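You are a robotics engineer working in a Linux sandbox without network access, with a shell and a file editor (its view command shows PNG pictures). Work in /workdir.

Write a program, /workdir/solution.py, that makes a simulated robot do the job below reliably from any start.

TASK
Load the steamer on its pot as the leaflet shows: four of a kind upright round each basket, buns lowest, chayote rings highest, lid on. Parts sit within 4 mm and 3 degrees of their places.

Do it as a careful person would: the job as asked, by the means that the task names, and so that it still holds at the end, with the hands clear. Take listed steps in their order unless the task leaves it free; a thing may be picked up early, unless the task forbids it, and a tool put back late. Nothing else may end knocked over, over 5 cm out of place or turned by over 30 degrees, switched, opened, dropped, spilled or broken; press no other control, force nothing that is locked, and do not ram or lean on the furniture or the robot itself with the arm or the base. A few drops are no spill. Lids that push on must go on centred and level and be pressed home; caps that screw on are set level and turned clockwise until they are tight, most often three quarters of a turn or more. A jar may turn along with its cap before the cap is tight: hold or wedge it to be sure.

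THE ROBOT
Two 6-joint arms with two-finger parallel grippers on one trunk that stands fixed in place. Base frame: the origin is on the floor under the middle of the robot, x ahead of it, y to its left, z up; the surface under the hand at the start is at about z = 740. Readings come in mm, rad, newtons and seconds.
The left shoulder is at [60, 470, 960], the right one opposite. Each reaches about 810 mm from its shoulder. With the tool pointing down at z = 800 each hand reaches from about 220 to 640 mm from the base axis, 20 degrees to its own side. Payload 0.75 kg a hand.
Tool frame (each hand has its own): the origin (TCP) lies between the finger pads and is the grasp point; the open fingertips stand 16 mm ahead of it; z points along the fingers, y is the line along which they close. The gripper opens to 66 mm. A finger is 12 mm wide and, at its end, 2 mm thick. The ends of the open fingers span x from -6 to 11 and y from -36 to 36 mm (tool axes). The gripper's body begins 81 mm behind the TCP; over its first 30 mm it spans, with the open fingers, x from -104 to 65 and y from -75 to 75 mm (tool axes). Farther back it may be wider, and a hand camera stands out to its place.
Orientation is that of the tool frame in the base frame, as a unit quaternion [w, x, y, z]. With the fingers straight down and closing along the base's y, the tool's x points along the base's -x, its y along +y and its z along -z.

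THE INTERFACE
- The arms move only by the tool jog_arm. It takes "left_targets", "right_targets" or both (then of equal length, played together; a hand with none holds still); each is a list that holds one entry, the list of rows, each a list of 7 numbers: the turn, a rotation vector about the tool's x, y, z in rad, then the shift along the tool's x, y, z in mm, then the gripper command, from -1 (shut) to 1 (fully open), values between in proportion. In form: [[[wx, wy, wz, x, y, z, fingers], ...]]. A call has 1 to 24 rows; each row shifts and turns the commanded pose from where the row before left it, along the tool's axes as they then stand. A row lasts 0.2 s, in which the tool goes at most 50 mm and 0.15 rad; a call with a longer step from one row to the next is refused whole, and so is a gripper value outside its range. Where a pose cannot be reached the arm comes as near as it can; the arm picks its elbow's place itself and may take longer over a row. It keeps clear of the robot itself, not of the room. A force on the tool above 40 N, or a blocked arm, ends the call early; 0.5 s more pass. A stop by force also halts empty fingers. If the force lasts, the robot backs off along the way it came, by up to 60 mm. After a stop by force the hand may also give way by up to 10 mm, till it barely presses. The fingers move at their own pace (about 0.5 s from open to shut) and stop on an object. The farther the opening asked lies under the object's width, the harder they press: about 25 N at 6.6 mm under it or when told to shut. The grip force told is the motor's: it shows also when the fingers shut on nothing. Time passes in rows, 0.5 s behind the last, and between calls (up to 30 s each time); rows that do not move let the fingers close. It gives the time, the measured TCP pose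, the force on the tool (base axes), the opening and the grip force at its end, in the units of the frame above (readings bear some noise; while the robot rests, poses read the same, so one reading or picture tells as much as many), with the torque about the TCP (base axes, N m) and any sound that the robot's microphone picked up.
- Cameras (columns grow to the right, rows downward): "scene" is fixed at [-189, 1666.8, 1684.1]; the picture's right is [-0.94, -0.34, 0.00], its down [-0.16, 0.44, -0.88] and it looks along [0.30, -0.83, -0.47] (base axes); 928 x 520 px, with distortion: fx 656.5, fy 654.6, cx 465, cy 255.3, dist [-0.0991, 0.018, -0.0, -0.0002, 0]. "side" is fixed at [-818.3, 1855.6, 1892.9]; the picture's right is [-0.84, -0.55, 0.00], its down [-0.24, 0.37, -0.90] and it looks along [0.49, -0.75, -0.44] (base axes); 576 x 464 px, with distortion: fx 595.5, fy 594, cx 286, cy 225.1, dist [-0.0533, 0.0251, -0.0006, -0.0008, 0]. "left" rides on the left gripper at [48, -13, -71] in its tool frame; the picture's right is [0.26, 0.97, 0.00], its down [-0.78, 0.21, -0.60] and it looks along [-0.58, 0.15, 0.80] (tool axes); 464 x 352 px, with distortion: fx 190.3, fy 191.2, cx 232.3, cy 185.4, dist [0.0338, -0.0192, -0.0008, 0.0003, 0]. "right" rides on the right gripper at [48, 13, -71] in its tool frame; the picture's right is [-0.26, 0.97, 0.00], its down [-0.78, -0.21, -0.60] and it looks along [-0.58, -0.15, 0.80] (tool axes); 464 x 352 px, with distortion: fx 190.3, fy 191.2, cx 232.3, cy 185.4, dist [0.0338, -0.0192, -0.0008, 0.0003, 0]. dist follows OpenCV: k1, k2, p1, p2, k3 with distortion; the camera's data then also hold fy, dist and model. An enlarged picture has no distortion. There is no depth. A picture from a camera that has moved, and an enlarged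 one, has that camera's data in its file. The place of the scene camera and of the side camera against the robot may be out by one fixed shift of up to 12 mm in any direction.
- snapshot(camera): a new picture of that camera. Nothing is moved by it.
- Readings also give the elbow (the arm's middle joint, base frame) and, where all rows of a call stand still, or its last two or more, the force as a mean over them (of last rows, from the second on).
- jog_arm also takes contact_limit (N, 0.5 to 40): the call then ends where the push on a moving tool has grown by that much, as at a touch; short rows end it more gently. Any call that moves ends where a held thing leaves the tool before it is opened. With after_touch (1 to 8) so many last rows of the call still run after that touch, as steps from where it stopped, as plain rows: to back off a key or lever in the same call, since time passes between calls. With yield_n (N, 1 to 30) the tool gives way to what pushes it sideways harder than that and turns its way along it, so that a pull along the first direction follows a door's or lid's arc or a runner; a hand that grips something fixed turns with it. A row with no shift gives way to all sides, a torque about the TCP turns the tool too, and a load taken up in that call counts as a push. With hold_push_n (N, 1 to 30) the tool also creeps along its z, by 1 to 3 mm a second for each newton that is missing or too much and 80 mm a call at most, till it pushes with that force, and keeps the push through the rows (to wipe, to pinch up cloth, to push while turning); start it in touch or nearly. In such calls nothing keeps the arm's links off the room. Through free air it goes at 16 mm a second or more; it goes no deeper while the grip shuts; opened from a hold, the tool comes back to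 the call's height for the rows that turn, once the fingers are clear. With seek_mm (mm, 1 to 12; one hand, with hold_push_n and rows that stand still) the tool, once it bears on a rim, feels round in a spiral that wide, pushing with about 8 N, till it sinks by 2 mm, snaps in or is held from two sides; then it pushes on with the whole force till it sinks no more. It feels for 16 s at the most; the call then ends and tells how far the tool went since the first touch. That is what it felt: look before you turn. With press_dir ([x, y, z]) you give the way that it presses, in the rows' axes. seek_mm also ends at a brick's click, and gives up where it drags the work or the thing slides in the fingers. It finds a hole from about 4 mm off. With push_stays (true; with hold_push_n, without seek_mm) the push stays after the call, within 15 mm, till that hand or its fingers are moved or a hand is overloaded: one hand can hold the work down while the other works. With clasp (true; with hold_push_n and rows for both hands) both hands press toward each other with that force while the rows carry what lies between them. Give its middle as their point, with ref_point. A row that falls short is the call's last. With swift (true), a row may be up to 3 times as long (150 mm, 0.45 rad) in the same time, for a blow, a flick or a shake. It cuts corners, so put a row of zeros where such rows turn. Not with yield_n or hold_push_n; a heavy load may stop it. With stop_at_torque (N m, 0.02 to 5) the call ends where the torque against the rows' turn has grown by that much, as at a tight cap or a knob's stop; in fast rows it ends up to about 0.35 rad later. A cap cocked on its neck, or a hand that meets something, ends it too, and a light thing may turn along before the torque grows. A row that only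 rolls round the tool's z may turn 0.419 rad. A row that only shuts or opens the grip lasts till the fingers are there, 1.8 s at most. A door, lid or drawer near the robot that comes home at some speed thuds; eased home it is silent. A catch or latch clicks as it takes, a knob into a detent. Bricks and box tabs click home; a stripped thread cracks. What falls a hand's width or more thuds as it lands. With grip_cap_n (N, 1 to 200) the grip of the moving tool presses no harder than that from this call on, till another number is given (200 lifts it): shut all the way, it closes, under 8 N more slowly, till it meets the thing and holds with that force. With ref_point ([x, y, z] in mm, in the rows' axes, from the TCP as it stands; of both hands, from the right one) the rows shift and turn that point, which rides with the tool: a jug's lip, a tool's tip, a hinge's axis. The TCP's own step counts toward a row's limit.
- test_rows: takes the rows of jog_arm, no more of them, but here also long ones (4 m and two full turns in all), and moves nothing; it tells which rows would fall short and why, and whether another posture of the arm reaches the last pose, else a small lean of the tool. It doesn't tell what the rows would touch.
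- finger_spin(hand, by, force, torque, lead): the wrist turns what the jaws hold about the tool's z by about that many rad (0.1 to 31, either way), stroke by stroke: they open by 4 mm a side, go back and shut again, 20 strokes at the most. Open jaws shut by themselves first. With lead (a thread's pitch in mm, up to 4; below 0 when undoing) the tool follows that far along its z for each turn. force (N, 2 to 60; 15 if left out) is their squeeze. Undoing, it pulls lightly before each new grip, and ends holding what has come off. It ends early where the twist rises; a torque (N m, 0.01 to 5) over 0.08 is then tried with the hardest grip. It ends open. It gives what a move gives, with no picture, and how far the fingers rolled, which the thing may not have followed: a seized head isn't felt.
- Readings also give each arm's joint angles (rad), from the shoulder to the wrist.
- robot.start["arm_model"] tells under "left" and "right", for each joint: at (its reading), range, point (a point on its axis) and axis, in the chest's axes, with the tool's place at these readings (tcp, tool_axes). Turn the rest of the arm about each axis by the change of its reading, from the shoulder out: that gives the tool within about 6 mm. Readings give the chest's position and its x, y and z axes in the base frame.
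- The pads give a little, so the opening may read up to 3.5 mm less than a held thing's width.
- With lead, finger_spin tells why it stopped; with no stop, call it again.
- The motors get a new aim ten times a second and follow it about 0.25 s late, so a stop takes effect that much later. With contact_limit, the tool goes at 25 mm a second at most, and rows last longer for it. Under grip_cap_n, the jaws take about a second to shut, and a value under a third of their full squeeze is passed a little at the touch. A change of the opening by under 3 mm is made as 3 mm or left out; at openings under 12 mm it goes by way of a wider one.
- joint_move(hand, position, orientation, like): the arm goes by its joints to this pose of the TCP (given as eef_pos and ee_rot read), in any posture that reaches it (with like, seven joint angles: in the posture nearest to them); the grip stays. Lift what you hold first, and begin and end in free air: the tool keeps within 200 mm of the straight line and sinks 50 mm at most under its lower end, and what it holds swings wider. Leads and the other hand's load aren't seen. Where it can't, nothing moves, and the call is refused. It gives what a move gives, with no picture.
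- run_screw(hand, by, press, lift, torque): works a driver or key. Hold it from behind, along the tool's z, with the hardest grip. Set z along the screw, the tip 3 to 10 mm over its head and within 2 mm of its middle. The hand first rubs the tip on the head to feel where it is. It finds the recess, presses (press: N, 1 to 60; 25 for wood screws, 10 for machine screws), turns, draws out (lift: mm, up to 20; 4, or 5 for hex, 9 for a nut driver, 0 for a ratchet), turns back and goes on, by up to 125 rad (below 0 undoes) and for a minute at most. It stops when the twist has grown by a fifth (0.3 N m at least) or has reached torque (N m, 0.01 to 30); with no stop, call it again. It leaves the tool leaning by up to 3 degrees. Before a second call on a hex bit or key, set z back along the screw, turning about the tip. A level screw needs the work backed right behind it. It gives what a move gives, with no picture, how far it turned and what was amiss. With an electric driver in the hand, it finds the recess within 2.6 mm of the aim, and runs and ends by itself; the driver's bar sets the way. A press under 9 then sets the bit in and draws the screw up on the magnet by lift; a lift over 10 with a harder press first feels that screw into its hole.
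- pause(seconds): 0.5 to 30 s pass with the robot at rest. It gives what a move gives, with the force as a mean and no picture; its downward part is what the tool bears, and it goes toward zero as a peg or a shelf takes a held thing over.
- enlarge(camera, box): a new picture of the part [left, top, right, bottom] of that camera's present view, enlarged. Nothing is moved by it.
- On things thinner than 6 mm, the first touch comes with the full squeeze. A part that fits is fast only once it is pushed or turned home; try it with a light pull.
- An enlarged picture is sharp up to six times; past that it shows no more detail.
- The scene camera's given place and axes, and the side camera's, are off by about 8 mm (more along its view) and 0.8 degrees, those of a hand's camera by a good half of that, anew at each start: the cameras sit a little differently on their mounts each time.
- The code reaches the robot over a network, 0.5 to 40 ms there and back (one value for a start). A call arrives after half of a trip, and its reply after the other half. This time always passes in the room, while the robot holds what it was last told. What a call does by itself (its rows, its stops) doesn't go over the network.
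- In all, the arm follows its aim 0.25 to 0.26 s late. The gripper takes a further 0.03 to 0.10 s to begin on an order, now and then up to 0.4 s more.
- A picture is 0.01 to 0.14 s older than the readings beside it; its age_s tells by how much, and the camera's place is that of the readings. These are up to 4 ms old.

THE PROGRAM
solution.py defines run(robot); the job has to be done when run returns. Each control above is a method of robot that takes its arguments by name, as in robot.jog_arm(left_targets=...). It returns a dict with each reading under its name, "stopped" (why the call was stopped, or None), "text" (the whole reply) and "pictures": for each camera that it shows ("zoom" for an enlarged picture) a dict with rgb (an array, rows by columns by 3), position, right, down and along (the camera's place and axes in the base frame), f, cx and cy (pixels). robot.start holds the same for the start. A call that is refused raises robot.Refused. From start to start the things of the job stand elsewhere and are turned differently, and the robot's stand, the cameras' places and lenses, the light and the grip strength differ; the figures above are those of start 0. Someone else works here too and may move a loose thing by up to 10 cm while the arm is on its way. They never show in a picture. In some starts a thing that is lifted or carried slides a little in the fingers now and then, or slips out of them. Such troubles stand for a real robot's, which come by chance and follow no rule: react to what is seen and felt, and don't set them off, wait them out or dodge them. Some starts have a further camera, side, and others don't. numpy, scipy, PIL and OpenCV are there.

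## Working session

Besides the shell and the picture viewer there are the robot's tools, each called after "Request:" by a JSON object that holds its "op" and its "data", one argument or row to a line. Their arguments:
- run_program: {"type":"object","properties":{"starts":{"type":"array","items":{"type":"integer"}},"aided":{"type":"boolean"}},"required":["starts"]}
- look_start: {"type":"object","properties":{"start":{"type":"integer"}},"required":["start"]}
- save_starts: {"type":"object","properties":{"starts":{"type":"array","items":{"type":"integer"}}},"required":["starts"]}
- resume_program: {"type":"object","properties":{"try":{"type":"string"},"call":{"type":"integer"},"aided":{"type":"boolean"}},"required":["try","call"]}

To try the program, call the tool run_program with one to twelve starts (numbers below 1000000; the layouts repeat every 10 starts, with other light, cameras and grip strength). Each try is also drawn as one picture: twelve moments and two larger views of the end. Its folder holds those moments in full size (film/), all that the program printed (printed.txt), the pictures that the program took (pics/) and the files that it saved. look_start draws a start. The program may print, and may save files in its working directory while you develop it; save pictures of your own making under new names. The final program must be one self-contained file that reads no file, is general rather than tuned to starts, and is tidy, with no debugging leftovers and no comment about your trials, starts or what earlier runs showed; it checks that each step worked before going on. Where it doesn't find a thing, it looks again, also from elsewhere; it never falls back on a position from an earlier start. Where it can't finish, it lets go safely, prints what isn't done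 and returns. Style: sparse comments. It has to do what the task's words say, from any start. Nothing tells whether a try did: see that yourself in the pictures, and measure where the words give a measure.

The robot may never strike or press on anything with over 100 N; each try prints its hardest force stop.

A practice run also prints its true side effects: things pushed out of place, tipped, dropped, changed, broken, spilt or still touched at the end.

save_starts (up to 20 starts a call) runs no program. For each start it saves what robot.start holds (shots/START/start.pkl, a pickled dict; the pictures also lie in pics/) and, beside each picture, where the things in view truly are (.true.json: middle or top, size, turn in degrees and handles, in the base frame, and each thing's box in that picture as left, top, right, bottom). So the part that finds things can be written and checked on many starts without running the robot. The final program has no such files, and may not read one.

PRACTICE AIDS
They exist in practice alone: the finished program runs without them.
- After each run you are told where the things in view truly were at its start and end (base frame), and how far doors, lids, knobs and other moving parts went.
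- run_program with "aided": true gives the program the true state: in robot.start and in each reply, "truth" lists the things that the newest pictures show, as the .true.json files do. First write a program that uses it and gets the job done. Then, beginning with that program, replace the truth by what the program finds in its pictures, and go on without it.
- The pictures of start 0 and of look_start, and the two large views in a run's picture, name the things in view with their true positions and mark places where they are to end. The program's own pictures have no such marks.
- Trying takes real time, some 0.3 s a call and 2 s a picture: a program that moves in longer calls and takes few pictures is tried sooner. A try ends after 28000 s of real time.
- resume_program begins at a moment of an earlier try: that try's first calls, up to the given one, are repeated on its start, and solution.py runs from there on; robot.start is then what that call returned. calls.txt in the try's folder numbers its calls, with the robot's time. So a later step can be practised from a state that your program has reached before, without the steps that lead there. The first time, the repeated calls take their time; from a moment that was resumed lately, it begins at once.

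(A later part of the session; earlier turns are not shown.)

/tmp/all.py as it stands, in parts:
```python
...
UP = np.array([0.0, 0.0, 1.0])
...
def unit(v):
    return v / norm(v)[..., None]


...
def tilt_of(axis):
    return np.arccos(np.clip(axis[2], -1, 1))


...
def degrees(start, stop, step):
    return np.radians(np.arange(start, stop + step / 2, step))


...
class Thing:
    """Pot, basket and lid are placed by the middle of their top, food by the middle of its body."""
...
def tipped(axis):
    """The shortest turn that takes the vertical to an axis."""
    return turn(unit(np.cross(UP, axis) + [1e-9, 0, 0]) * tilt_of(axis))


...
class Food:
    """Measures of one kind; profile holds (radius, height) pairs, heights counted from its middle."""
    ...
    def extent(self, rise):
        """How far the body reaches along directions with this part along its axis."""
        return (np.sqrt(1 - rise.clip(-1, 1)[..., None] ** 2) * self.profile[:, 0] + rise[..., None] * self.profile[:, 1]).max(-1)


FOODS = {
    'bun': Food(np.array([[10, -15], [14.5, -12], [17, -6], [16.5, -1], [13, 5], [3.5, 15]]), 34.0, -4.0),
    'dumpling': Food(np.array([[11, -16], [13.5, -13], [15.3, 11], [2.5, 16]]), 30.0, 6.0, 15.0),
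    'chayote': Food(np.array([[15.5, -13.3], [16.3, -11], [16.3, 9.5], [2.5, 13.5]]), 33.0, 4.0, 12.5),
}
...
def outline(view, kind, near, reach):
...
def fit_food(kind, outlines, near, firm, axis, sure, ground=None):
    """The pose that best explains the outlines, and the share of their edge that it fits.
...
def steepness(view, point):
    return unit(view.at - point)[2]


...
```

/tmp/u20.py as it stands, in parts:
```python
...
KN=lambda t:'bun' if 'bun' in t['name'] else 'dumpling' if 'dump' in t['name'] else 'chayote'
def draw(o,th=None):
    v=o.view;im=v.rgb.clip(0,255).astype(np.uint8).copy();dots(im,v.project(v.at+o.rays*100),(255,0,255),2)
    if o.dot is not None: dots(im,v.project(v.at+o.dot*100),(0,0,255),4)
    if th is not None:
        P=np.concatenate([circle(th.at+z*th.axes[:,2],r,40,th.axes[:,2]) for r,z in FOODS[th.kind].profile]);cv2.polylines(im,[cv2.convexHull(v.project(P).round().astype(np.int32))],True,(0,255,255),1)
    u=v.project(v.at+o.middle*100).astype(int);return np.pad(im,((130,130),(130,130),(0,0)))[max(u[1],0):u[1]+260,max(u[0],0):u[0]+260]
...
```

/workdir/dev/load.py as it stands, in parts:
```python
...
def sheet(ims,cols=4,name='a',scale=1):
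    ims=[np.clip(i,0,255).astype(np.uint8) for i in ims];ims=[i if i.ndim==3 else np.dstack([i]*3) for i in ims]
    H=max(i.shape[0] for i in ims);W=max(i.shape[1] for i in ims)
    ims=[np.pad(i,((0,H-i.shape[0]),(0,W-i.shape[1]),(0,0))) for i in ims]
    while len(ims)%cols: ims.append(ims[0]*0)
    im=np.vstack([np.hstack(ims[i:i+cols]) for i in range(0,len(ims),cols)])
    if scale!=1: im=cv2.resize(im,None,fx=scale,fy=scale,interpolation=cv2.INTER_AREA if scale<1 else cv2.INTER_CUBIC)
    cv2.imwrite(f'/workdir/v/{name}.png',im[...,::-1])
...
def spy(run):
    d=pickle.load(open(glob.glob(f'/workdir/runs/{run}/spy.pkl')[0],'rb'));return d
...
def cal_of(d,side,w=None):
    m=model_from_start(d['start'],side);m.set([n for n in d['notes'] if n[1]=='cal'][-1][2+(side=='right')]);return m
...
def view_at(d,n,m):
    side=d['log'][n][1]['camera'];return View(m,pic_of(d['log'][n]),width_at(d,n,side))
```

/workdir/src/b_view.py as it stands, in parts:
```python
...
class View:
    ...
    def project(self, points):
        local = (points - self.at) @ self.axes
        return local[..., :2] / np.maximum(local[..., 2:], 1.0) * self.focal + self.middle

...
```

```bash
cd /workdir; cat src/e_arm.py src/f_scene.py
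```

```text
# ---------------------------------------------------------------- room and paths

@dataclass
class Post:
    """An upright cylinder with its top at top[2]; hollow down to floor if it has a bore."""
    top: np.ndarray
    radius: float
    bore: float = 0.0
    floor: float = 0.0


def clearance(points, posts, ground=TABLE):
    """Least distance to the posts and the ground, over the last axis of points but one."""
    x, y, z = points[..., 0], points[..., 1], points[..., 2]
    least = (z - ground).min(-1)
    for post in posts:
        r, above = np.hypot(x - post.top[0], y - post.top[1]), z - post.top[2]
        side = np.maximum(r - post.radius, post.bore - r) if post.bore else r - post.radius
        gap = np.where((side > 0) & (above > 0), np.hypot(side, above), np.maximum(side, above))
        if post.bore:
            gap = np.minimum(gap, np.where(r < post.radius, z - post.floor, np.inf))
        least = np.minimum(least, gap.min(-1))
    return least


def carried(p, R, points):
    return p[..., None, :] + points @ np.swapaxes(R, -1, -2)


def to_stance(shoulder, p, R):
    """A pose as the wrist's reach, bearing and height and the hand's yaw, lean and roll."""
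    wrist = p - HAND * R[:, 2] - shoulder
    yaw, lean = bearing(-R[:, 0]), np.arcsin(-R[2, 0])
    rest = tool_axes(yaw, lean).T @ R
    return np.array([norm(wrist[:2]), bearing(wrist), wrist[2], wrap(yaw - bearing(wrist)), lean,
                     np.arctan2(rest[2, 1], rest[1, 1])])


def from_stance(shoulder, s):
    R = tool_axes(s[..., 1] + s[..., 3], s[..., 4]) @ about(0, s[..., 5])
    return shoulder + s[..., :1] * heading(s[..., 1]) + s[..., 2:3] * UP + HAND * R[..., 2], R


def polyline(corners, count):
    corners = np.array(corners)
    steps = np.linspace(0, len(corners) - 1, count * (len(corners) - 1) + 1)
    return np.stack([np.interp(steps, np.arange(len(corners)), column) for column in corners.T], -1)


# ---------------------------------------------------------------- arms

class Arm:
    """Moves one hand to true poses, making up for sag and friction in its joints."""

    def __init__(self, robot, side):
        self.robot, self.side = robot, side
        self.model = ArmModel(side, robot.start)
        self.shoulder = SHOULDER[side]
        self.fingers = 1.0
        self.load = np.zeros((0, 3))
        self.note(robot.start)
        self.aim = None
        self.view_of(robot.start['pictures'][side]).balance_white()

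    def note(self, reply):
        signs = np.array([-1, 1, 1, -1, 1, -1]) if self.side == 'left' else 1
        q = np.array(reply[self.side + '_joint angles'])[[0, 1, 3, 4, 5, 6]] * signs
        p = chain(q)[0]
        slopes = (chain(q + 1e-4 * np.eye(6))[0] - p).T / 1e-4
        miss = reply[self.side + '_eef_pos'] - self.shoulder - p
        self.q = q + slopes.T @ np.linalg.solve(slopes @ slopes.T + 200 ** 2 * np.eye(3), miss)
        self.width = reply[self.side + '_gripper_width']
        self.reply = reply

    def pose(self):
        return self.model.pose(self.q)

    def reaches(self, p, R, margin=0.0):
        return joint_margin(self.model.joints(p, R)) > margin

    def lags(self, q):
        """How far the aim has to lead the joints to move them down and to move them up."""
        t = gravity_torques(q)
        sag = (np.array([0, 1, 0, 0, 0, 0]) + np.array([0, 2.8, 3.2, 11, 8, 0]) * t) / 1000
        band = (np.array([5, 3.2, 7.5, 2, 2, 5]) + np.array([0, 1.3, 0, 0, 0, 0]) * np.abs(t)) / 1000
        return -sag - band, -sag + band

    def reset_aim(self):
        """Gives the arm a known aim where it stands; jogs only ever add to the last one."""
        self.aim = self.q + np.mean(self.lags(self.q), 0)
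        self.aim[2] = max(self.aim[2], ELBOW_STRAIGHT + 0.15)
        p, R = chain(self.aim)[:2]
        x, y, z, w = Rotation.from_matrix(R).as_quat().tolist()
        self.note(self.robot.joint_move(hand=self.side, position=(p + self.shoulder).tolist(), orientation=[w, x, y, z]))

    def jog(self, aims, **options):
        rows, last = [], self.aim
        for aim in aims:
            parts = 1
            while True:
                p, R = chain(np.linspace(last, aim, parts + 1))[:2]
                back = np.swapaxes(R[:-1], 1, 2)
                turns, shifts = turn_vector(back @ R[1:]), apply(back, np.diff(p, axis=0))
                if norm(turns).max() < 0.147 and norm(shifts).max() < 49:
                    break
                parts += 1
            rows += np.c_[turns, shifts, np.full(parts, self.fingers)].tolist()
            last = aim
        for i in range(0, len(rows), 24):
            self.note(self.robot.jog_arm(**{self.side + '_targets': [rows[i:i + 24]]}, **options))
            if self.reply['stopped']:
                self.aim = None
                raise Trouble(f'the {self.side} arm was stopped: {self.reply["stopped"]}')
        self.aim = last

    def follow(self, path):
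        """Takes the joints through path, a row for each of its points."""
        if self.aim is None:
            self.reset_aim()
        low, high = self.lags(np.vstack([self.q, path]))
        play = np.clip((self.aim - self.q - low[0]) / (high[0] - low[0]), 0, 1)
        aims = []
        for i, step in enumerate(np.diff(np.vstack([self.q, path]), axis=0), 1):
            play = np.clip(play + step / 0.005, 0, 1)
            aims.append(path[i - 1] + low[i] + play * (high[i] - low[i]))
        self.jog(aims + aims[-1:])

    def glide(self, p, R, speed):
        """Follows close-set poses with a gentle start and stop; speed is a share of the fastest."""
        q = self.model.joints(p, R)
        q[0] = self.q
        if q[1:, 2].min() < ELBOW_STRAIGHT + 0.1 or np.abs(np.diff(q, axis=0)).max() > 0.6:
            raise Trouble(f'the {self.side} arm cannot follow its path')
        turns = norm(turn_vector(np.swapaxes(R[:-1], 1, 2) @ R[1:]))
        costs = np.max([norm(np.diff(p, axis=0)) / 42, turns / 0.125, np.abs(np.diff(q, axis=0)).max(1) / 0.16], 0)
        clock = np.r_[0, np.cumsum(costs / speed + 1e-9)]
        pieces = int(np.ceil(clock[-1] / 19))
        count = int(np.ceil(clock[-1] / pieces)) + 2
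        steps = np.minimum(np.minimum(np.arange(1, count + 1), np.arange(count, 0, -1)) / 3, 1)
        for piece in range(pieces):
            times = (piece + np.cumsum(steps) / steps.sum()) * clock[-1] / pieces
            self.follow(np.stack([np.interp(times, clock, joint) for joint in q.T], -1))

    def line(self, p, R, speed=0.3):
        p0, R0 = self.pose()
        share = np.linspace(0, 1, 21)[:, None]
        self.glide(p0 + share * (p - p0), R0 @ turn(share * turn_vector(R0.T @ R)), speed)

    def settle(self, goal, point, across=1.2, below=1.5, above=1.5, tries=8):
        """Nudges elbow and wrist, which stick least, until a point of the hand is at the goal."""
        for attempt in range(tries + 1):
            p, R = self.model.pose(self.q + np.vstack([np.zeros(6), 1e-4 * np.eye(6)]))
            places = p + R @ point
            miss, slack = goal - places[0], 1 + 0.06 * attempt
            if norm(miss[:2]) < across * slack and -above * slack < miss[2] < below * slack or attempt == tries:
                return miss
            slopes = (places[1:] - places[0]).T / 1e-4
            step = np.zeros(6)
            if -0.7 * above < miss[2] < 0.7 * below:
                step[3:5] = np.linalg.lstsq(slopes[:2, 3:5], 0.7 * miss[:2], rcond=0.05)[0]
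            else:
                step[2:5] = np.linalg.lstsq(slopes[:, 2:5], 0.7 * miss, rcond=0.05)[0]
            low, high = self.lags(self.q)
            lead = self.aim - self.q
            step += 0.5 * np.where(step > 0, np.maximum(high - lead, 0), np.minimum(low - lead, 0)) * (np.abs(step) > 1e-3)
            step[:2] = (np.clip(lead, 0.75 * low + 0.25 * high, 0.25 * low + 0.75 * high) - lead)[:2]
            self.jog([self.aim + step / 2, self.aim + step])

    def body(self, p, R, width=None):
        """Points on the hand, its load and the forearm."""
        fingers, housing = gripper_points(self.width if width is None else width)
        _, _, elbow, wrist = chain(self.model.joints(p, R))
        forearm = self.shoulder - 35 * UP + np.stack([wrist + share * (elbow - wrist) for share in (0.2, 0.4, 0.6)], -2)
        return np.concatenate([carried(p, R, np.concatenate([fingers[::2], housing, self.load])), forearm], -2)

    def gap_to(self, other, p, R):
        """Least distance of this hand, in a pose, from the other hand where that is."""
        return norm(self.body(p, R)[..., ::4, None, :] - other.body(*other.pose())[::4]).min((-1, -2))

    def travel(self, p, R, posts, speed=1.0):
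        """Goes to a pose, over or round the posts."""
        ends = [to_stance(self.shoulder, *pose) for pose in (self.pose(), (p, R))]

        def raised(stance, rise, back):
            height = min(stance[2] + rise, 340)
            reach = min(max(stance[0] - back, 250), np.sqrt(585 ** 2 - height ** 2))
            return np.r_[reach, stance[1], height, stance[3:]]

        top = max(ends[0][2], ends[1][2])
        routes = [ends] + [[ends[0], *(raised(end, top + rise - end[2], back) for end in ends), ends[1]]
                           for rise, back in sorted(itertools.product((0, 40, 80, 130, 190, 260), (0, 70, 160)), key=sum)]
        routes += [[ends[0], raised(ends[0], 0, back), *(raised(end, top + rise - end[2], back) for end in ends),
                    raised(ends[1], 0, back), ends[1]] for rise in (0, 80, 190) for back in (70, 160)]
        best = (-np.inf, None)
        for route in routes:
            path = from_stance(self.shoulder, polyline(route, 20))
            margins = joint_margin(self.model.joints(*path))
            if margins.min() < min(margins[0], margins[-1], 0) - 0.08:
                continue
            gaps = clearance(self.body(*path), posts)
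            gone = np.r_[0, np.cumsum(norm(np.diff(path[0], axis=0)))]
            wanted = np.minimum(25, np.minimum(gaps[0] + 0.1 * gone, gaps[-1] + 0.1 * (gone[-1] - gone)) - 2)
            best = max(best, ((gaps - wanted).min(), path), key=lambda found: found[0])
            if best[0] >= 0:
                break
        if best[0] < -8:
            raise Trouble(f'the {self.side} arm finds no free way')
        self.glide(*best[1], speed)

    def set_fingers(self, width, force=None):
        if self.aim is None:
            self.reset_aim()
        self.fingers = float(np.clip(width / 33 - 1, -1, 1))
        self.jog([self.aim], **({'grip_cap_n': force} if force else {}))

    def view_of(self, picture):
        return View(self.model, picture, self.width)

    def look(self):
        return self.view_of(self.robot.snapshot(camera=self.side)['pictures'][self.side])

    def look_closely(self, points):
        """An enlarged picture of the part of the view that holds the points."""
        at, axes = self.model.camera(self.q)
        local = (points - at) @ axes
        pixels = local[:, :2] / np.maximum(local[:, 2:], 1.0) * self.model.lens[0] + self.model.lens[1:]
        size = np.array(self.robot.start['pictures'][self.side]['rgb'].shape[1::-1])
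        low, high = pixels.min(0).clip(0, size), pixels.max(0).clip(0, size)
        half = size / 2 * np.clip(((high - low) / size).max(), 0.22, 1)
        middle = np.clip((low + high) / 2, half, size - half)
        reply = self.robot.enlarge(camera=self.side, box=[int(edge) for edge in np.r_[middle - half, middle + half]])
        return self.view_of(reply['pictures']['zoom'])

    def viewpoints(self, target, distances, leans, posts):
        """Free poses that show the target above the fingers, with the camera's place in each."""
        spin, lean, distance = grid(degrees(-180, 165, 15), leans, distances)
        R = tool_axes(bearing(target - self.shoulder) + spin, lean)
        eye = target - distance[:, None] * (R @ LINE_OF_SIGHT)
        p = eye - R @ self.model.camera_at
        good = self.reaches(p, R, 0.05) & (p[:, 0] > 215) & (self.model.joints(p, R)[:, 4] < 1.85)
        p, R, eye = p[good], R[good], eye[good]
        free = clearance(self.body(p, R), posts) > 30
        return p[free], R[free], eye[free]

    def effort(self, p, R):
        return norm((self.model.joints(p, R) - self.q) * [2, 2, 1.5, 1, 1, 0.6])


# ---------------------------------------------------------------- the table and what is on it

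def posts_of(thing):
    if thing.kind == 'pot':
        return [Post(thing.at, 78)] + [Post(thing.at + side * 82 * thing.axes[:, 0] - 12 * UP, 31) for side in (-1, 1)]
    if thing.kind == 'basket':
        return [Post(thing.at + 75 * thing.tilt * UP, 76)]
    if thing.kind == 'lid':
        return [Post(thing.at + 75 * thing.tilt * UP, 76), Post(thing.at + 22 * UP, 13)]
    return [Post(thing.at + 17 * UP, 19)]


def spread_out(joints, count):
    """Indices of postures that differ widely, in an order with short steps."""
    joints = joints * [2, 2, 1.5, 1.5, 1.5, 0.6]
    chosen = [norm(joints - joints.mean(0)).argmin()]
    while len(chosen) < count:
        chosen.append(norm(joints[:, None] - joints[chosen]).min(1).argmax())
    tour = [chosen.pop(0)]
    while chosen:
        tour.append(chosen.pop(norm(joints[chosen] - joints[tour[-1]]).argmin()))
    return tour


def steepness(view, point):
    return unit(view.at - point)[2]


def baskets_in(view, centre, half):
    found = []
    for sighting in find_rims(view, BASKET_BAND, centre, half, 0):
        axes, contrast = stripes([view], sighting.centre, sighting.axis, BASKET_DEPTH, SLAT_PITCH)
        if contrast > 0.035:
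            found.append((Thing('basket', sighting.centre, axes), sighting))
    return found


class Scene:
    """Keeps track of the things, and finds them with the hand cameras."""

    def __init__(self, robot):
        self.robot = robot
        self.left, self.right = Arm(robot, 'left'), Arm(robot, 'right')
        self.stack, self.loose = [], []
        self.leaflet = Post(np.array([850.0, 50.0, 1000.0]), 150)
        self.unexplored = [Post(np.array([500.0, 0.0, TABLE + 85]), 900)]

    def posts(self, *but):
        things = [thing for thing in self.stack + self.loose if thing not in but]
        return [self.leaflet] + self.unexplored + [post for thing in things for post in posts_of(thing)]

    def other(self, arm):
        return self.left if arm is self.right else self.right

    def park(self, arm):
        side = np.sign(arm.shoulder[1])
        p = arm.shoulder + [300, -20 * side, 70]
        if norm(arm.pose()[0] - p) > 30:
            arm.travel(p, tool_axes(0.0), self.posts())

    def move(self, arm, p, R, *but, speed=1.0):
        """Takes an arm to a pose, after getting the other one out of the way."""
        other = self.other(arm)
        if arm.gap_to(other, p, R) < 90 and not len(other.load):
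            self.park(other)
        arm.travel(p, R, self.posts(*but), speed)

    def aim_at(self, arm, target, distance, elevation=1.4, away_from=None):
        """Brings the camera to about that distance and elevation, if asked to another side than it saw."""
        p, R, eye = arm.viewpoints(target, distance * np.array([1, 1.15, 1.35, 1.6, 2]), degrees(-40, 55, 5), self.posts())
        if not len(p):
            raise Trouble(f'the {arm.side} camera cannot be brought to look at {target.round()}')
        ways = unit(eye - target)
        cost = (0.25 * arm.effort(p, R) + 3 * np.log(norm(eye - target) / distance) + 3 * np.abs(np.arcsin(ways[:, 2]) - elevation)
                + 3 * (clearance(target + (eye - target)[:, None] * np.linspace(0.25, 1, 8)[:, None], self.posts()) < 12))
        for seen_from in away_from or []:
            cost += 4 * np.clip(ways @ unit(seen_from - target) - 0.6, 0, 1)
        if len(self.other(arm).load):
            cost += 10 * (arm.gap_to(self.other(arm), p, R) < 70)
        self.move(arm, p[cost.argmin()], R[cost.argmin()])

    def tour(self, arm, target, distances, count):
        p, R, _ = arm.viewpoints(target, distances, degrees(-30, 30, 10), self.posts())
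        for i in spread_out(arm.model.joints(p, R), count) if len(p) else []:
            self.move(arm, p[i], R[i])
            yield arm.look()

    def calibrate_on_pot(self, arm, views, guess):
        """Looks at the pot in many postures; gives its marks, of which the last shows where it stands."""
        marks, covariance = [], np.eye(len(ArmModel.SPREAD))

        def take_in(view):
            unsure = min(2 * uncertainty(arm.model, covariance, view.q)[0], 0.08)
            view.place(2 + 30 * unsure)
            for sighting in find_rims(view, POT_BAND, guess, 300, unsure):
                if steepness(view, sighting.centre) > 0.5:
                    enter_sighting(marks, 'pot', sighting, (100, 100, 0.01), 12 + 900 * unsure)
            return adjust(arm.model, marks) if any(mark.sightings for mark in marks) else covariance

        covariance = take_in(views[0])
        for shift in (0, 130, -130):
            if not marks:
                self.aim_at(arm, guess + [0, shift, 0], 280)
                views.append(arm.look())
                covariance = take_in(views[-1])
        if not marks:
            raise Trouble('the pot was not found')
        if not self.stack:
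            self.leaflet = Post(at_height(marks[-1].at + [330, 0, 0], 1000), 150)
        for view in self.tour(arm, marks[-1].at, (185, 230, 290), 8):
            views.append(view)
            covariance = take_in(view)
        for mark in marks:
            mark.sightings = []
        for view in views:
            covariance = take_in(view)
        marks = sorted((mark for mark in marks if len(mark.sightings) > 1), key=lambda mark: views.index(mark.sightings[-1].view))
        if not marks:
            raise Trouble('the pot was not seen well enough')
        return marks

    def finish_calibration(self, arm, views, marks):
        views[0].place()
        adjust(arm.model, marks, finger_edges(views))
        for view in views:
            view.place()

    def note_pot(self, mark):
        views = [sighting.view for sighting in mark.sightings if steepness(sighting.view, mark.at) > 0.6]
        self.stack = [Thing('pot', mark.at, about(2, handle_yaw(views, mark.at)[0]))]

    def survey_left(self):
        arm = self.left
        self.park(self.right)
        views = [arm.view_of(self.robot.start['pictures']['left'])]
        marks = self.calibrate_on_pot(arm, views, np.array([480.0, 60.0, POT_RIM]))
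        pot, middle = marks[-1], np.array([470.0, marks[-1].at[1] + 330, MAT + BASKET_HEIGHT])
        for view in views:
            view.place()
        for view in itertools.chain(views[:], self.tour(arm, middle, (250, 300, 350), 6)):
            if view not in views:
                views.append(view)
            for basket, sighting in baskets_in(view, middle, 330):
                if steepness(view, basket.at) > 0.55:
                    self.note(basket, 70)
                    if basket.tilt < 0.045:
                        enter_sighting(marks, 'basket', sighting, (100, 100, 4), 20)
            adjust(arm.model, marks)
        self.finish_calibration(arm, views, marks)
        self.note_pot(pot)
        return views

    def survey_right(self):
        arm, pot = self.right, self.stack[0]
        self.park(self.left)
        views = [arm.view_of(self.robot.start['pictures']['right'])]
        marks = self.calibrate_on_pot(arm, views, pot.at)
        if norm(marks[-1].at - pot.at) < 35:
            marks[-1].at, marks[-1].loose = pot.at, (0.3, 0.3, 0.01)
        views += self.tour(arm, np.array([450.0, pot.at[1] - 330, MAT]), (300, 350), 5)
        self.finish_calibration(arm, views, marks)
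        self.note_pot(marks[-1])
        return views

    def note(self, thing, gate):
        """Enters a loose thing, or moves the one known near there."""
        known = [other for other in self.loose if other.kind == thing.kind and norm((other.at - thing.at)[:2]) < gate]
        if not known:
            self.loose.append(thing)
            return thing
        known = min(known, key=lambda other: norm(other.at - thing.at))
        known.at, known.axes = thing.at, thing.axes
        return known
```

```bash
cd /workdir; cat src/g_ware.py dev/load.py dev/spy.py dev/exp3.py dev/build.sh; cat /tmp/u20.py; cat /tmp/u9.py
```

```text
# ---------------------------------------------------------------- grips

@dataclass
class Grip:
    """The hand's pose in the axes of the thing it holds; several poses along a first axis."""
    p: np.ndarray
    R: np.ndarray

    def __getitem__(self, which):
        return Grip(self.p[which], self.R[which])

    def hand(self, at, axes):
        return at + apply(axes, self.p), axes @ self.R

    def thing(self, kind, p, R):
        return Thing(kind, p - R @ self.R.T @ self.p, R @ self.R.T)

    @staticmethod
    def between(thing, p, R):
        return Grip((p - thing.at) @ thing.axes, thing.axes.T @ R)


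def wall_grips(radius):
    around, flip, lean = grid(degrees(0, 350, 10), (-1, 1), degrees(-30, 30, 10))
    R = tool_axes(around + flip * np.pi / 2, lean)
    return Grip(radius * heading(around) - 22 * UP - R @ FINGERTIP, R)


def ease(arm, p, R, width, posts, own, rise):
    """Rates poses by the room round the hand and by how well the arm reaches them."""
    q = arm.model.joints(p, R)
    good = (joint_margin(q) > 0.03) & (joint_margin(arm.model.joints(p + rise * UP, R)) > -0.05) & (p[..., 0] > 200)
    rating = np.full(good.shape, -99.0)
    if good.any():
        p, R, q = p[good], R[good], q[good]
        posts = [post for post in posts if norm((p - post.top)[:, :2]).min() < post.radius + 220]
        fingers, housing = gripper_points(width)
        room = np.minimum(clearance(carried(p, R, fingers), posts), clearance(carried(p, R, housing), posts + own) - 6)
        rating[good] = (np.minimum(room, 5) + 0.05 * np.minimum(room, 20) - 8 * (0.65 + ELBOW_STRAIGHT - q[:, 2]).clip(0)
                        - 1.2 * np.arccos(-R[:, 2, 2].clip(-1, 1)))
    return rating


# ---------------------------------------------------------------- stacking

def rim_in(view, thing, loose=(10, 10, 10, 0.05, 0.05), reaches=(7, 4, 2, 1.5), least=35):
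    band = POT_BAND if thing.kind == 'pot' else BASKET_BAND
    fit = fit_rim([view], thing.at, band, loose, reaches, thing.axes[:, 2])
    if fit and fit[2][0].share > 0.6 and len(fit[2][0].rays) > least:
        at, axis, _ = fit
        axes = tipped(axis) @ tipped(thing.axes[:, 2]).T @ thing.axes
        if thing.kind == 'basket':
            across, contrast = stripes([view], at, axis, BASKET_DEPTH, SLAT_PITCH)
            if contrast > 0.03:
                axes = across @ about(2, np.pi * (across[:, 0] @ axes[:, 0] < 0))
        return Thing(thing.kind, at, axes)


class Stacker(Scene):

    def measure(self, arm, thing):
        view = arm.look_closely(circle(thing.at, 95))
        seen = rim_in(view, thing)
        self.log('measure', arm.side, thing, seen)
        if seen:
            thing.at, thing.axes = seen.at, seen.axes
        return seen

    def stack_basket(self):
        arm, eye, below = self.left, self.right, self.stack[-1]
        basket = min((thing for thing in self.loose if thing.kind == 'basket'), key=lambda thing: thing.at[0])
        self.aim_at(arm, basket.at, 200)
        if not self.measure(arm, basket):
            raise Trouble('basket lost')
        grips = wall_grips(72.2)
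        place = below.at + BASKET_PITCH * UP
        options = [about(2, self.stack[0].yaw + half) for half in (0, np.pi)]
        taking = ease(arm, *grips.hand(basket.at, basket.axes), 22, self.posts(basket), posts_of(basket), 70)
        setting = [ease(arm, *grips.hand(place, axes), 22, self.posts(basket), [Post(place, 76)], 35) for axes in options]
        which, index = np.unravel_index((np.minimum(taking, setting) + 0.2 * (taking + setting)).argmax(), (2, len(taking)))
        grip, axes = grips[index], options[which]
        self.log('plan', taking[index], setting[which][index], grip)
        p, R = grip.hand(basket.at, basket.axes)
        arm.set_fingers(22, 200)
        self.move(arm, p + 45 * UP, R)
        self.log('hover', rim_in(arm.look(), basket, (5, 5, 1, 0.005, 0.005), least=10))
        arm.line(p + 5 * UP, R)
        arm.settle(p + R @ FINGERTIP, FINGERTIP, 1.5, 3, 3)
        arm.set_fingers(0)
        grip = Grip.between(basket, *arm.pose())
        self.log('shut', arm.width)
        arm.load = (np.concatenate([circle(basket.at - h * UP, 76, 12) for h in (0, 56)]) - p) @ R
        arm.line(p + 70 * UP, R)
        arm.look()
        self.aim_at(eye, below.at + 30 * UP, 250, 0.85)
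        self.measure(eye, below)
        place = below.at + BASKET_PITCH * UP
        p, R = grip.hand(place + 30 * UP, axes)
        arm.travel(p, R, self.posts(basket), 0.7)
        for height in (30, 12, 0):
            p, R = grip.hand(place + height * UP, axes)
            arm.line(p, R, 0.2)
            if height == 12:
                self.log('settle', arm.settle(place + height * UP, -grip.R.T @ grip.p, 0.8, 1.5, 2))
            held = grip.thing('basket', *arm.pose())
            if self.measure(eye, held):
                grip = Grip.between(held, *arm.pose())
            self.log('at', height, held.at - place, np.degrees(turn_vector(held.axes @ axes.T)), arm.reply['left_ft_force'])
        arm.set_fingers(22)
        arm.load = np.zeros((0, 3))
        p, R = arm.pose()
        arm.line(p + 40 * UP, R)
        self.measure(eye, held)
        self.log('done', held.at - place, np.degrees(turn_vector(held.axes @ axes.T)))
        self.loose.remove(basket)
        self.stack.append(held)
import glob,pickle,time,sys,json,os
def _src(upto='z'):
    return ''.join(open(f).read() for f in sorted(glob.glob('/workdir/src/?_*.py')) if os.path.basename(f)[0]<=upto)
exec(compile(_src(),'/tmp/all.py','exec'));open('/tmp/all.py','w').write(_src())
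np.set_printoptions(precision=2,suppress=True,linewidth=200)
def sheet(ims,cols=4,name='a',scale=1):
    ims=[np.clip(i,0,255).astype(np.uint8) for i in ims];ims=[i if i.ndim==3 else np.dstack([i]*3) for i in ims]
    H=max(i.shape[0] for i in ims);W=max(i.shape[1] for i in ims)
    ims=[np.pad(i,((0,H-i.shape[0]),(0,W-i.shape[1]),(0,0))) for i in ims]
    while len(ims)%cols: ims.append(ims[0]*0)
    im=np.vstack([np.hstack(ims[i:i+cols]) for i in range(0,len(ims),cols)])
    if scale!=1: im=cv2.resize(im,None,fx=scale,fy=scale,interpolation=cv2.INTER_AREA if scale<1 else cv2.INTER_CUBIC)
    cv2.imwrite(f'/workdir/v/{name}.png',im[...,::-1])
def dots(im,u,col=(0,255,0),r=0,k=1):
    for p in np.reshape(u,(-1,2)):
        if np.abs(p).max()<5000: cv2.circle(im,(int(round((p[0]+.5)*k-.5)),int(round((p[1]+.5)*k-.5))),r,col,-1)
def start_of(s): return pickle.load(open(f'/workdir/shots/{s}/start.pkl','rb'))
def truth_of(s):
    th={}
    for f in glob.glob(f'/workdir/shots/{s}/pics/*.true.json'):
        for t in json.load(open(f))['things']: th[(t['name'],tuple(t['centre']))]=t
    return list(th.values())
def spy(run):
    d=pickle.load(open(glob.glob(f'/workdir/runs/{run}/spy.pkl')[0],'rb'));return d
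def pic_of(entry):
    p=list(entry[2]['pictures'].values())[0];return {**p,'rgb':cv2.imdecode(p['rgb'],1)}
def aims_of(d,side):
    out=[];p=R=None
    for n,(name,k,r) in enumerate(d['log']):
        if name=='joint_move' and k['hand']==side:
            w,x,y,z=k['orientation'];p=np.array(k['position']);R=Rotation.from_quat([x,y,z,w]).as_matrix();A=[solve_chain(p-SHOULDER[side],R)]
        elif name=='jog_arm' and side+'_targets' in k:
            A=[]
            for row in k[side+'_targets'][0]:
                p=p+R@row[3:6];R=R@turn(row[:3]);A.append(solve_chain(p-SHOULDER[side],R))
        elif name=='pause' and p is not None: A=[solve_chain(p-SHOULDER[side],R)]
        else: continue
        pp,RR=read_pose(r,side);out.append((n,np.array(A),solve_chain(pp-SHOULDER[side],RR),r))
    return out

def model_from_start(start,side):
    m=ArmModel(side,start);View(m,start['pictures'][side],66).balance_white();return m
class Replay:
    """Feeds a logged try back to the program; raises End where the log is used up or the calls differ."""
    class Refused(Exception): pass
    class End(BaseException): pass
    def __init__(s,run): s.d=spy(run);s.start=s.d['start'];s.n=0;s.notes=[];s.t=0
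    @property
    def log(s): return range(s.n)
    def __getattr__(s,name):
        def call(**k):
            if s.n>=len(s.d['log']) or s.d['log'][s.n][0]!=name: raise Replay.End(f'{s.n} {name}')
            r=s.d['log'][s.n][2];s.n+=1
            if isinstance(r,str): raise s.Refused(r)
            return {**r,'pictures':{c:{**p,'rgb':cv2.imdecode(p['rgb'],1)} for c,p in r['pictures'].items()}}
        return call
def pics(d,side=None): return [(n,pic_of(e)) for n,e in enumerate(d['log']) if e[0] in('snapshot','enlarge') and side in(None,e[1]['camera'])]
def cal_of(d,side,w=None):
    m=model_from_start(d['start'],side);m.set([n for n in d['notes'] if n[1]=='cal'][-1][2+(side=='right')]);return m
def width_at(d,n,side):
    return [e[2][side+'_gripper_width'] for e in d['log'][:n] if isinstance(e[2],dict) and side+'_gripper_width' in e[2]][-1]
def view_at(d,n,m):
    side=d['log'][n][1]['camera'];return View(m,pic_of(d['log'][n]),width_at(d,n,side))


import pickle as _pk, time as _tm
np.set_printoptions(precision=1, suppress=True, linewidth=200)
def plain(x):
    if isinstance(x, (list, tuple)): return type(x)(plain(i) for i in x)
    if isinstance(x, dict): return {k: plain(v) for k, v in x.items()}
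    if isinstance(x, (Thing, Grip)): return dict(x.__dict__)
    return x
class Spy:
    def __init__(s, robot):
        s.r = robot; s.start = robot.start; s.Refused = robot.Refused; s.log = []; s.notes = []; s.truth = {}; s.t = 0
    def __getattr__(s, name):
        f = getattr(s.r, name)
        def call(**k):
            try: r = f(**k)
            except s.r.Refused as e:
                print('REFUSED', name, e); s.log.append((name, k, str(e))); raise
            keep = {a: b for a, b in r.items() if a not in ('text', 'pictures')}
            keep['pictures'] = {c: {**p, 'rgb': cv2.imencode('.png', p['rgb'])[1]} for c, p in r.get('pictures', {}).items()}
            if r.get('stopped'): keep['text'] = r['text']
            s.t = r.get('t', s.t); s.log.append((name, k, keep)); s.last = r
            return r
        return call
    def save(s):
        s.notes = plain(s.notes)
        _pk.dump(dict(start={k: v for k, v in s.start.items() if k != 'text'}, log=s.log, notes=s.notes), open('spy.pkl', 'wb'))

def log(self, *a):
    import copy
    self.robot.notes.append((len(self.robot.log), *copy.deepcopy(a)))
    if a[0] not in QUIET: print(*a)
Scene.log = log
QUIET = ()

def run(robot):
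    import traceback
    robot = Spy(robot)
    try: go(robot)
    except Exception as e:
        open('trace.txt', 'w').write(traceback.format_exc()); print('EXC', repr(e), [f'{f.name}:{f.lineno}' for f in traceback.extract_tb(e.__traceback__)][-4:])
    finally: robot.save()

QUIET = ('measure', 'plan', 'hover', 'cal', 'lid')
def go(robot):
    s = Stacker(robot)
    s.survey_left(); s.survey_right(); s.unexplored = [Post(np.array([450., s.stack[0].at[1] - 400, 790]), 300)]
    s.log('cal', s.left.model.errors, s.right.model.errors)
    print([(t.kind, t.at, round(np.degrees(t.yaw), 1)) for t in s.stack + s.loose], robot.t)
    for i in range(3): s.stack_basket()
    a = s.left; st = []
    s.aim_at(a, np.array([600, s.stack[0].at[1] + 430, 770.]), 300); v = a.look()
    P, px, seen = v.plan_view(np.array([550, 450, 770.]), 280, 3.); r = np.hypot(*np.mgrid[-30:31, -30:31]) * 3
    sc = fftconvolve(sample(v.bamboo().astype(np.float32), px) * seen, (r < 72) / (r < 72).sum(), 'same'); c = P.reshape(-1, 3)[sc.argmax()]
    seen_from = []
    for el in (1.4, .9, .6):
        s.aim_at(a, c, 200, el, seen_from); s.log('lid', c); seen_from.append(a.look_closely(circle(c, 100)).at)
    a = s.right
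    for t in [t for t in robot.start['truth'] if 'small' not in t['name']]:
        c = np.array(t['centre']); seen_from = []
        for el in (.8, .8):
            s.aim_at(a, c, 160, el, seen_from); robot.notes.append((len(robot.log), 'food', t)); seen_from.append(a.look_closely(c + 45 * np.vstack([np.eye(3), -np.eye(3)])).at)
    print(robot.t)
#!/bin/bash
cd /workdir; cat src/?_*.py > solution.py; for f in "$@"; do cat dev/$f.py >> solution.py; done; python3 -m py_compile solution.py && wc -l solution.py
exec(open('/workdir/dev/load.py').read())
KN=lambda t:'bun' if 'bun' in t['name'] else 'dumpling' if 'dump' in t['name'] else 'chayote'
def draw(o,th=None):
    v=o.view;im=v.rgb.clip(0,255).astype(np.uint8).copy();dots(im,v.project(v.at+o.rays*100),(255,0,255),2)
    if o.dot is not None: dots(im,v.project(v.at+o.dot*100),(0,0,255),4)
    if th is not None:
        P=np.concatenate([circle(th.at+z*th.axes[:,2],r,40,th.axes[:,2]) for r,z in FOODS[th.kind].profile]);cv2.polylines(im,[cv2.convexHull(v.project(P).round().astype(np.int32))],True,(0,255,255),1)
    u=v.project(v.at+o.middle*100).astype(int);return np.pad(im,((130,130),(130,130),(0,0)))[max(u[1],0):u[1]+260,max(u[0],0):u[0]+260]
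if __name__=='__main__':
  ims=[];D=[]
  for s in (4,9):
    d=spy(f'013_start{s}');m=cal_of(d,'right');N=[n for n in d['notes'] if n[1]=='food']
    for a,b in zip(N[::2],N[1::2]):
        t=a[2];c=np.array(t['centre']);k=KN(t);t0=time.time();O=[outline(view_at(d,n[0],m),k,c,22) for n in(a,b)]
        th,sh=fit_food(k,O,c,np.eye(3)*.02,UP,0);print(s,k,th.at-c,'tilt %d/%d share %.2f'%(np.degrees(th.tilt),t['tilt'],sh),[o.dot is not None for o in O],'%.2f'%(time.time()-t0));ims+=[draw(o,th) for o in O];D.append((s,t,O,th))
  sheet(ims,8,scale=.62);pickle.dump(D,open('/tmp/D.pkl','wb'))
exec(open('/workdir/dev/load.py').read())
POT={0:(466,77,-11),1:(481,23,-91),2:(508,93,-107),3:(554,121,-88),4:(481,135,76),5:(493,39,-173),6:(542,-19,-90),7:(389,103,-6),8:(474,22,-3),9:(481,-34,9)}
K=[('bun',34,11,22),('dump',30,23,29),('chay',33,18.5,24)]
G=np.array([3.5,0,11.])
class A:
    def __init__(s,side): s.model=ArmModel(side,np.zeros(3),np.eye(3));s.shoulder=SHOULDER[side]
def best(a,pot,yaw0,lev,k,others):
    nm,w,hc,ht=K[lev];rim=858+48*lev;fl=rim-43.5
    sl=[np.r_[pot,fl]+37*heading(np.radians(yaw0+45+90*i)) for i in range(4)]
    yaw,lean,drop=grid(bearing(sl[k]-a.shoulder)+degrees(-180,170,10),degrees(-20,50,5),[0,4,8.])
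    R=tool_axes(yaw,lean);p=sl[k]+(hc+2.5+drop)[:,None]*UP-R@G
    q=a.model.joints(p,R);ok=(joint_margin(q)>0.03)&(joint_margin(a.model.joints(p+[0,0,45],R))>-0.05)
    if not ok.any(): return (-99,0,0,0,0,0)
    p,R,q,yaw,lean,drop=p[ok],R[ok],q[ok],yaw[ok],lean[ok],drop[ok]
    posts=[Post(np.r_[pot,rim],75,69.7,fl)]+[Post(sl[i]+ht*UP,w/2) for i in others]
    c=clearance(carried(p,R,np.concatenate(gripper_points(w+7))),posts)
    sc=np.minimum(c,5)-.4*drop-8*np.clip(.6-(q[:,2]-ELBOW_STRAIGHT),0,1)-.02*np.degrees(np.abs(lean));i=sc.argmax()
    return sc[i],c[i],np.degrees(lean[i]),drop[i],q[i,2]-ELBOW_STRAIGHT,np.degrees(wrap(yaw[i]-bearing(sl[k]-a.shoulder)))
if __name__=='__main__':
  for s,(x,y,yaw) in POT.items():
    for lev in (0,2):
        o=''
        for side in('left','right'):
            o+=' | '+' '.join('%5.1f(%2d,%d)'%(b[0],b[2],b[3]) for b in (best(A(side),[x,y],yaw,lev,k,[i for i in range(4) if i!=k]) for k in range(4)))
        print(s,lev,o)
```

```bash
cd /workdir; python3 /tmp/u20.py 2>&1 | tail -30; cat > /tmp/u21.py <<'E'
exec(open('/tmp/u20.py').read().split("if __name__")[0])
D=pickle.load(open('/tmp/D.pkl','rb')) if 0 else None
ims=[]
for s in (4,9):
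    d=spy(f'013_start{s}');m=cal_of(d,'right');N=[n for n in d['notes'] if n[1]=='food']
    for n in N:
        t=n[2]
        if KN(t)!='bun': continue
        v=view_at(d,n[0],m);c=np.array(t['centre'])+({4:[1,-10.5,0],9:[12,8,0]}[s]);u=v.project(c).astype(int)
        im=np.pad(v.rgb.clip(0,255).astype(np.uint8),((160,160),(160,160),(0,0)))[u[1]:u[1]+320,u[0]:u[0]+320].copy()
        cv2.putText(im,'%d %d el%d'%(s,t['tilt'],np.degrees(np.arcsin(steepness(v,c)))),(5,20),0,.6,(255,0,0),2);ims.append(im)
    print(t, v.size)
sheet(ims,4)
E
python3 /tmp/u21.py
```

```text
4 bun [  3.03 -12.12   1.97] tilt 20/0 share 0.84 [False, False] 0.12
4 bun [ 1.15 -9.06 -6.91] tilt 152/0 share 0.93 [False, False] 0.10
4 bun [  3.21 -11.48   1.72] tilt 21/0 share 0.84 [False, False] 0.10
4 bun [-1.06 -9.42  1.62] tilt 144/131 share 0.97 [False, False] 0.11
4 dumpling [  0.02 -10.19  -0.57] tilt 3/0 share 0.87 [True, True] 0.13
4 dumpling [  1.57 -11.     1.66] tilt 0/0 share 0.86 [True, True] 0.12
4 dumpling [ 1.54 -9.37  2.92] tilt 85/89 share 0.85 [False, False] 0.11
4 dumpling [  1.54 -11.05  -1.05] tilt 3/0 share 0.68 [True, True] 0.12
4 chayote [  1.23 -11.08   0.61] tilt 4/0 share 0.78 [True, True] 0.12
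4 chayote [ 0.96 -9.71  2.14] tilt 4/0 share 0.68 [True, True] 0.13
4 chayote [  1.02 -10.07   2.26] tilt 3/0 share 0.93 [True, True] 0.12
4 chayote [  1.69 -11.64   1.66] tilt 1/0 share 0.84 [True, True] 0.13
9 bun [ 4.95 -4.37 13.19] tilt 91/48 share 0.47 [False, False] 0.10
9 bun [11.39  3.03  3.08] tilt 31/0 share 0.88 [False, False] 0.12
9 bun [8.87 5.08 0.38] tilt 37/0 share 0.84 [False, False] 0.11
9 bun [13.37  6.42 -4.86] tilt 149/0 share 0.83 [False, False] 0.11
9 dumpling [11.1   9.32  0.43] tilt 2/0 share 0.95 [True, True] 0.13
9 dumpling [13.33  8.25  2.29] tilt 86/89 share 0.95 [False, False] 0.11
9 dumpling [13.01  7.6   2.99] tilt 2/0 share 0.99 [True, True] 0.14
9 dumpling [12.35  8.5   2.12] tilt 3/0 share 0.97 [True, True] 0.14
9 chayote [10.84  8.31  1.64] tilt 25/24 share 0.95 [True, True] 0.13
9 chayote [10.65  6.83  1.41] tilt 3/0 share 0.85 [True, True] 0.12
9 chayote [11.75  7.51  1.95] tilt 5/0 share 0.85 [True, True] 0.12
9 chayote [12.83  7.58  2.95] tilt 3/0 share 0.93 [True, True] 0.13
{'name': 'stuffed chayote ring', 'centre': [425.0, -176.0, 763.0], 'size': [34.0, 34.0, 27.0], 'yaw': 172.0, 'tilt': 0, 'foot_top_z': [750.0, 777.0]} (464, 354)
{'name': 'stuffed chayote ring', 'centre': [589.0, -495.0, 763.0], 'size': [34.0, 34.0, 27.0], 'yaw': -177.0, 'tilt': 0, 'foot_top_z': [750.0, 777.0]} (464, 354)
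```

View /workdir/v/a.png

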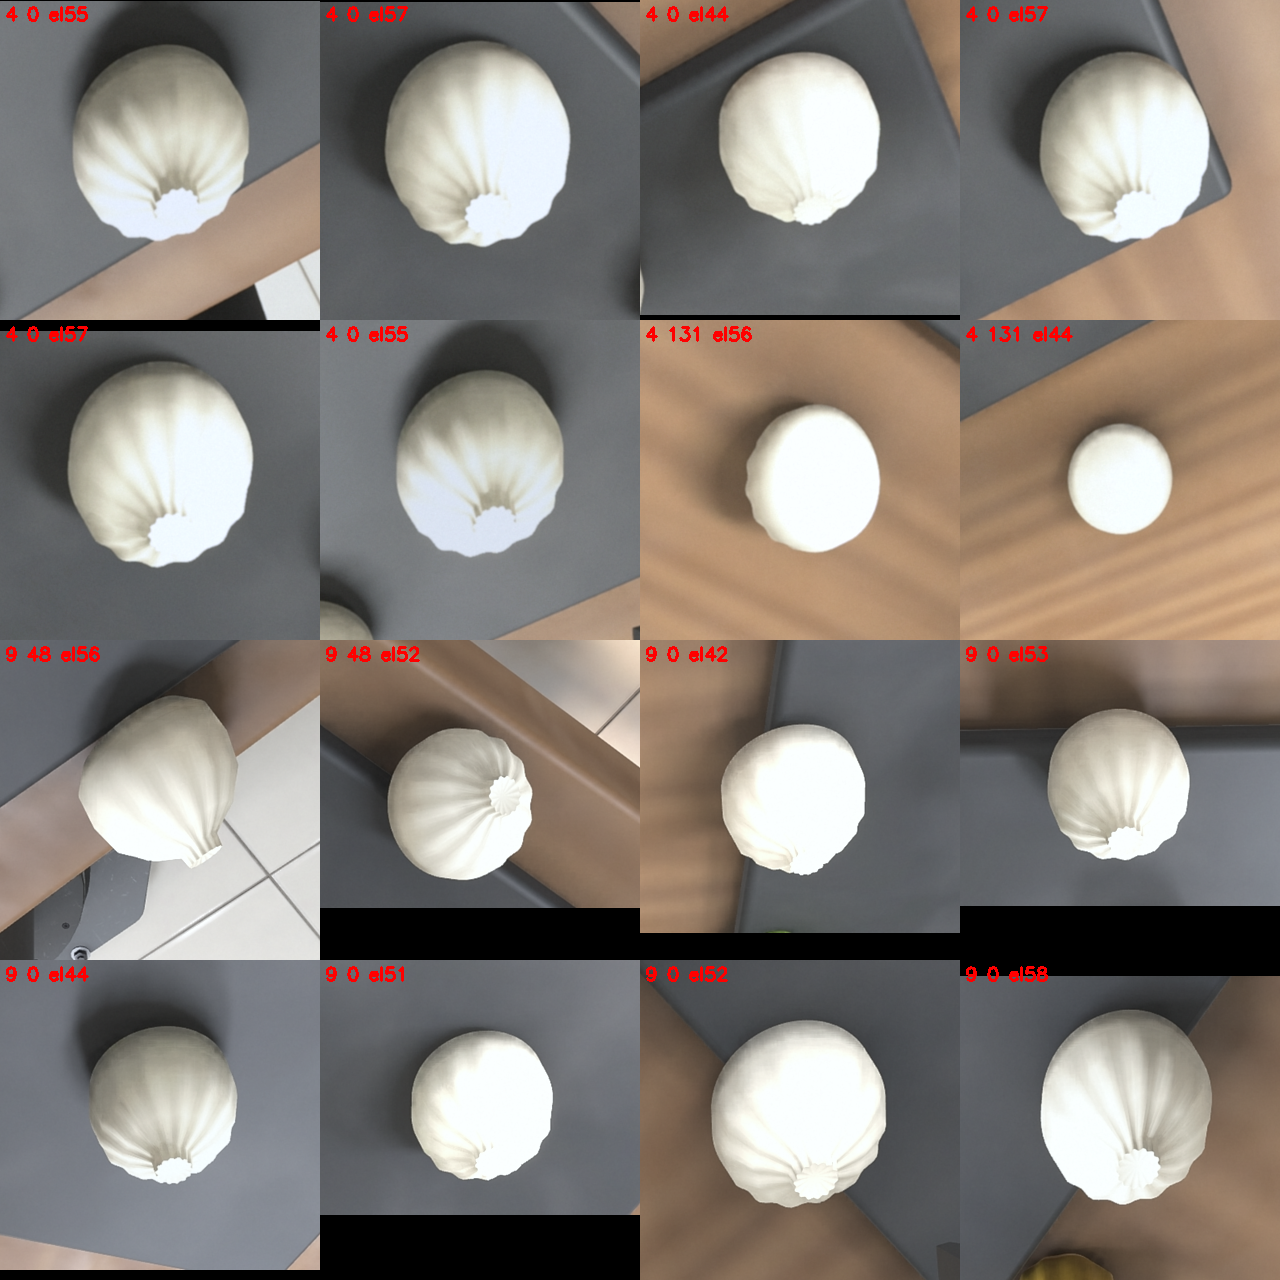

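```bash
cd /workdir; cat > /tmp/u22.py <<'E'
exec(open('/tmp/u20.py').read().split("if __name__")[0])
D=[]
SH={4:np.array([1,-10.5,0]),9:np.array([12,8,0])}
for s in (4,9):
    d=spy(f'013_start{s}');m=cal_of(d,'right');N=[n for n in d['notes'] if n[1]=='food']
    for a,b in zip(N[::2],N[1::2]):
        t=a[2];c=np.array(t['centre'])+SH[s];k=KN(t);O=[outline(view_at(d,n[0],m),k,c,6) for n in(a,b)]
        th,sh=fit_food(k,O,c,np.eye(3)*.3,UP,0);D.append((s,t,O,th,c))
ims=[]
for k,Z in (('bun',[-15,-12.5,-9,-4,1,6,9,15]),('dumpling',[-16,-13,-5,5,11,16]),('chayote',[-13.3,-11,0,9.5,13.5])):
    E=[e for e in D if KN(e[1])==k];Z=np.array(Z,float)
    r0=np.interp(Z,*FOODS[k].profile.T[::-1])
    def unpack(x):
        F=Food(np.c_[x[:len(Z)],Z],0,0);y=x[len(Z):].reshape(-1,5);out=[]
        for e,yy in zip(E,y):
            ax=UP if e[1]['tilt']==0 else unit(e[3].axes[:,2]+e[3].axes[:,:2]@yy[3:]);out.append((e[4]+yy[:3],ax))
        return F,y,out
    def res(x):
        F,y,out=unpack(x);R=[]
        for e,yy,(c,ax) in zip(E,y,out):
            for seen in e[2]:
                outward = unit(seen.rays * (seen.rays @ seen.middle)[:, None] - seen.middle);swing = degrees(-48, 48, 4)[:, None]
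                f=outward[:, None] * np.cos(swing) + np.cross(seen.rays, outward)[:, None] * np.sin(swing)
                R.append((f@(seen.view.at-c)-F.extent(f@ax)).max(1))
            R.append(yy*[.3,.3,.7,1,1])
            if e[1]['tilt']: R.append([20*(tilt_of(ax)-np.radians(e[1]['tilt']))])
        R.append((x[:len(Z)]-r0)*.15)
        return np.concatenate(R)
    x=least_squares(res,np.r_[r0,np.zeros(5*len(E))],loss='cauchy',f_scale=.7,diff_step=None).x
    F,y,out=unpack(x);print(k,F.profile.T,np.median(np.abs(res(x))));print(y[:,:3].T)
    FOODS[k].profile=F.profile
    if k=='bun': ims+=[draw(o,Thing(k,c,tipped(ax))) for e,(c,ax) in zip(E,out) for o in e[2]]
    for e,(c,ax) in zip(E,out):
        for o in e[2]:
            for ray in (o.dot,o.filling):
                if ray is not None and e[1]['tilt']<30:
                    h=np.linalg.lstsq(np.c_[ax,-ray],o.view.at-c,rcond=None);print('%.1f/%.1f'%(h[0][0],np.sqrt(h[1][0])),end=' ')
            print('|',end='')
    print()
sheet(ims,4)
E
python3 /tmp/u22.py
```

```text
bun [[  8.97  14.51  17.    17.61  16.96  14.75   9.2    5.29]
 [-15.   -12.5   -9.    -4.     1.     6.     9.    15.  ]] 0.21631308170268326
[[ 0.24 -1.06  0.01 -0.77  1.72  0.55 -0.66  0.74]
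 [-0.37  0.98 -0.1   1.44 -2.88 -1.95  0.16 -0.97]
 [-0.41 -0.81 -0.64  1.15  1.34  1.62 -1.    0.62]]
||||||||||||||||
dumpling [[  3.36  14.55  14.1   14.85  15.85   5.94]
 [-16.   -13.    -5.     5.    11.    16.  ]] 0.3443623515652332
[[-0.97  0.22  0.54  0.24 -0.76  0.88  1.12  0.67]
 [ 0.77 -0.23  1.74  0.04  1.58  0.15 -0.47  0.22]
 [-0.19  2.24  3.1  -0.02  0.67  1.9   3.13  2.11]]
15.9/0.2 12.2/0.3 |14.2/0.8 8.8/3.8 |14.5/0.6 10.3/0.1 |13.4/1.0 6.6/1.4 |||16.0/0.1 13.4/0.5 |13.4/1.0 7.8/1.9 |15.4/0.1 10.7/0.2 |14.2/0.3 9.2/0.2 |||15.3/0.6 10.6/0.2 |14.7/0.1 9.8/0.1 |15.1/0.1 10.5/0.0 |15.1/0.3 10.0/0.0 |
chayote [[ 16.41  17.37  16.3   17.6    2.5 ]
 [-13.3  -11.     0.     9.5   13.5 ]] 0.35465497872775487
[[ 0.18  0.65 -0.05  0.13 -0.96 -1.36  0.24  1.49]
 [-0.    0.57  0.03 -0.53  0.53 -0.42 -0.7  -0.51]
 [-0.19  0.97  1.29  0.79  0.78  0.17  0.74  1.82]]
12.3/0.3 5.0/1.4 |14.7/0.1 12.2/0.7 |13.0/0.1 8.7/0.6 |14.2/0.7 10.9/4.0 |14.1/0.1 10.3/0.3 |12.7/0.3 7.6/1.3 |12.3/1.0 3.8/0.2 |14.3/0.1 12.6/4.5 |13.5/0.1 9.4/0.2 |12.8/0.3 8.3/0.3 |13.2/0.4 8.9/0.1 |14.0/0.0 13.3/0.7 |13.7/0.1 9.7/0.1 |13.6/0.6 8.1/0.9 |13.8/0.5 9.0/0.1 |13.7/0.3 8.6/0.3 |
```

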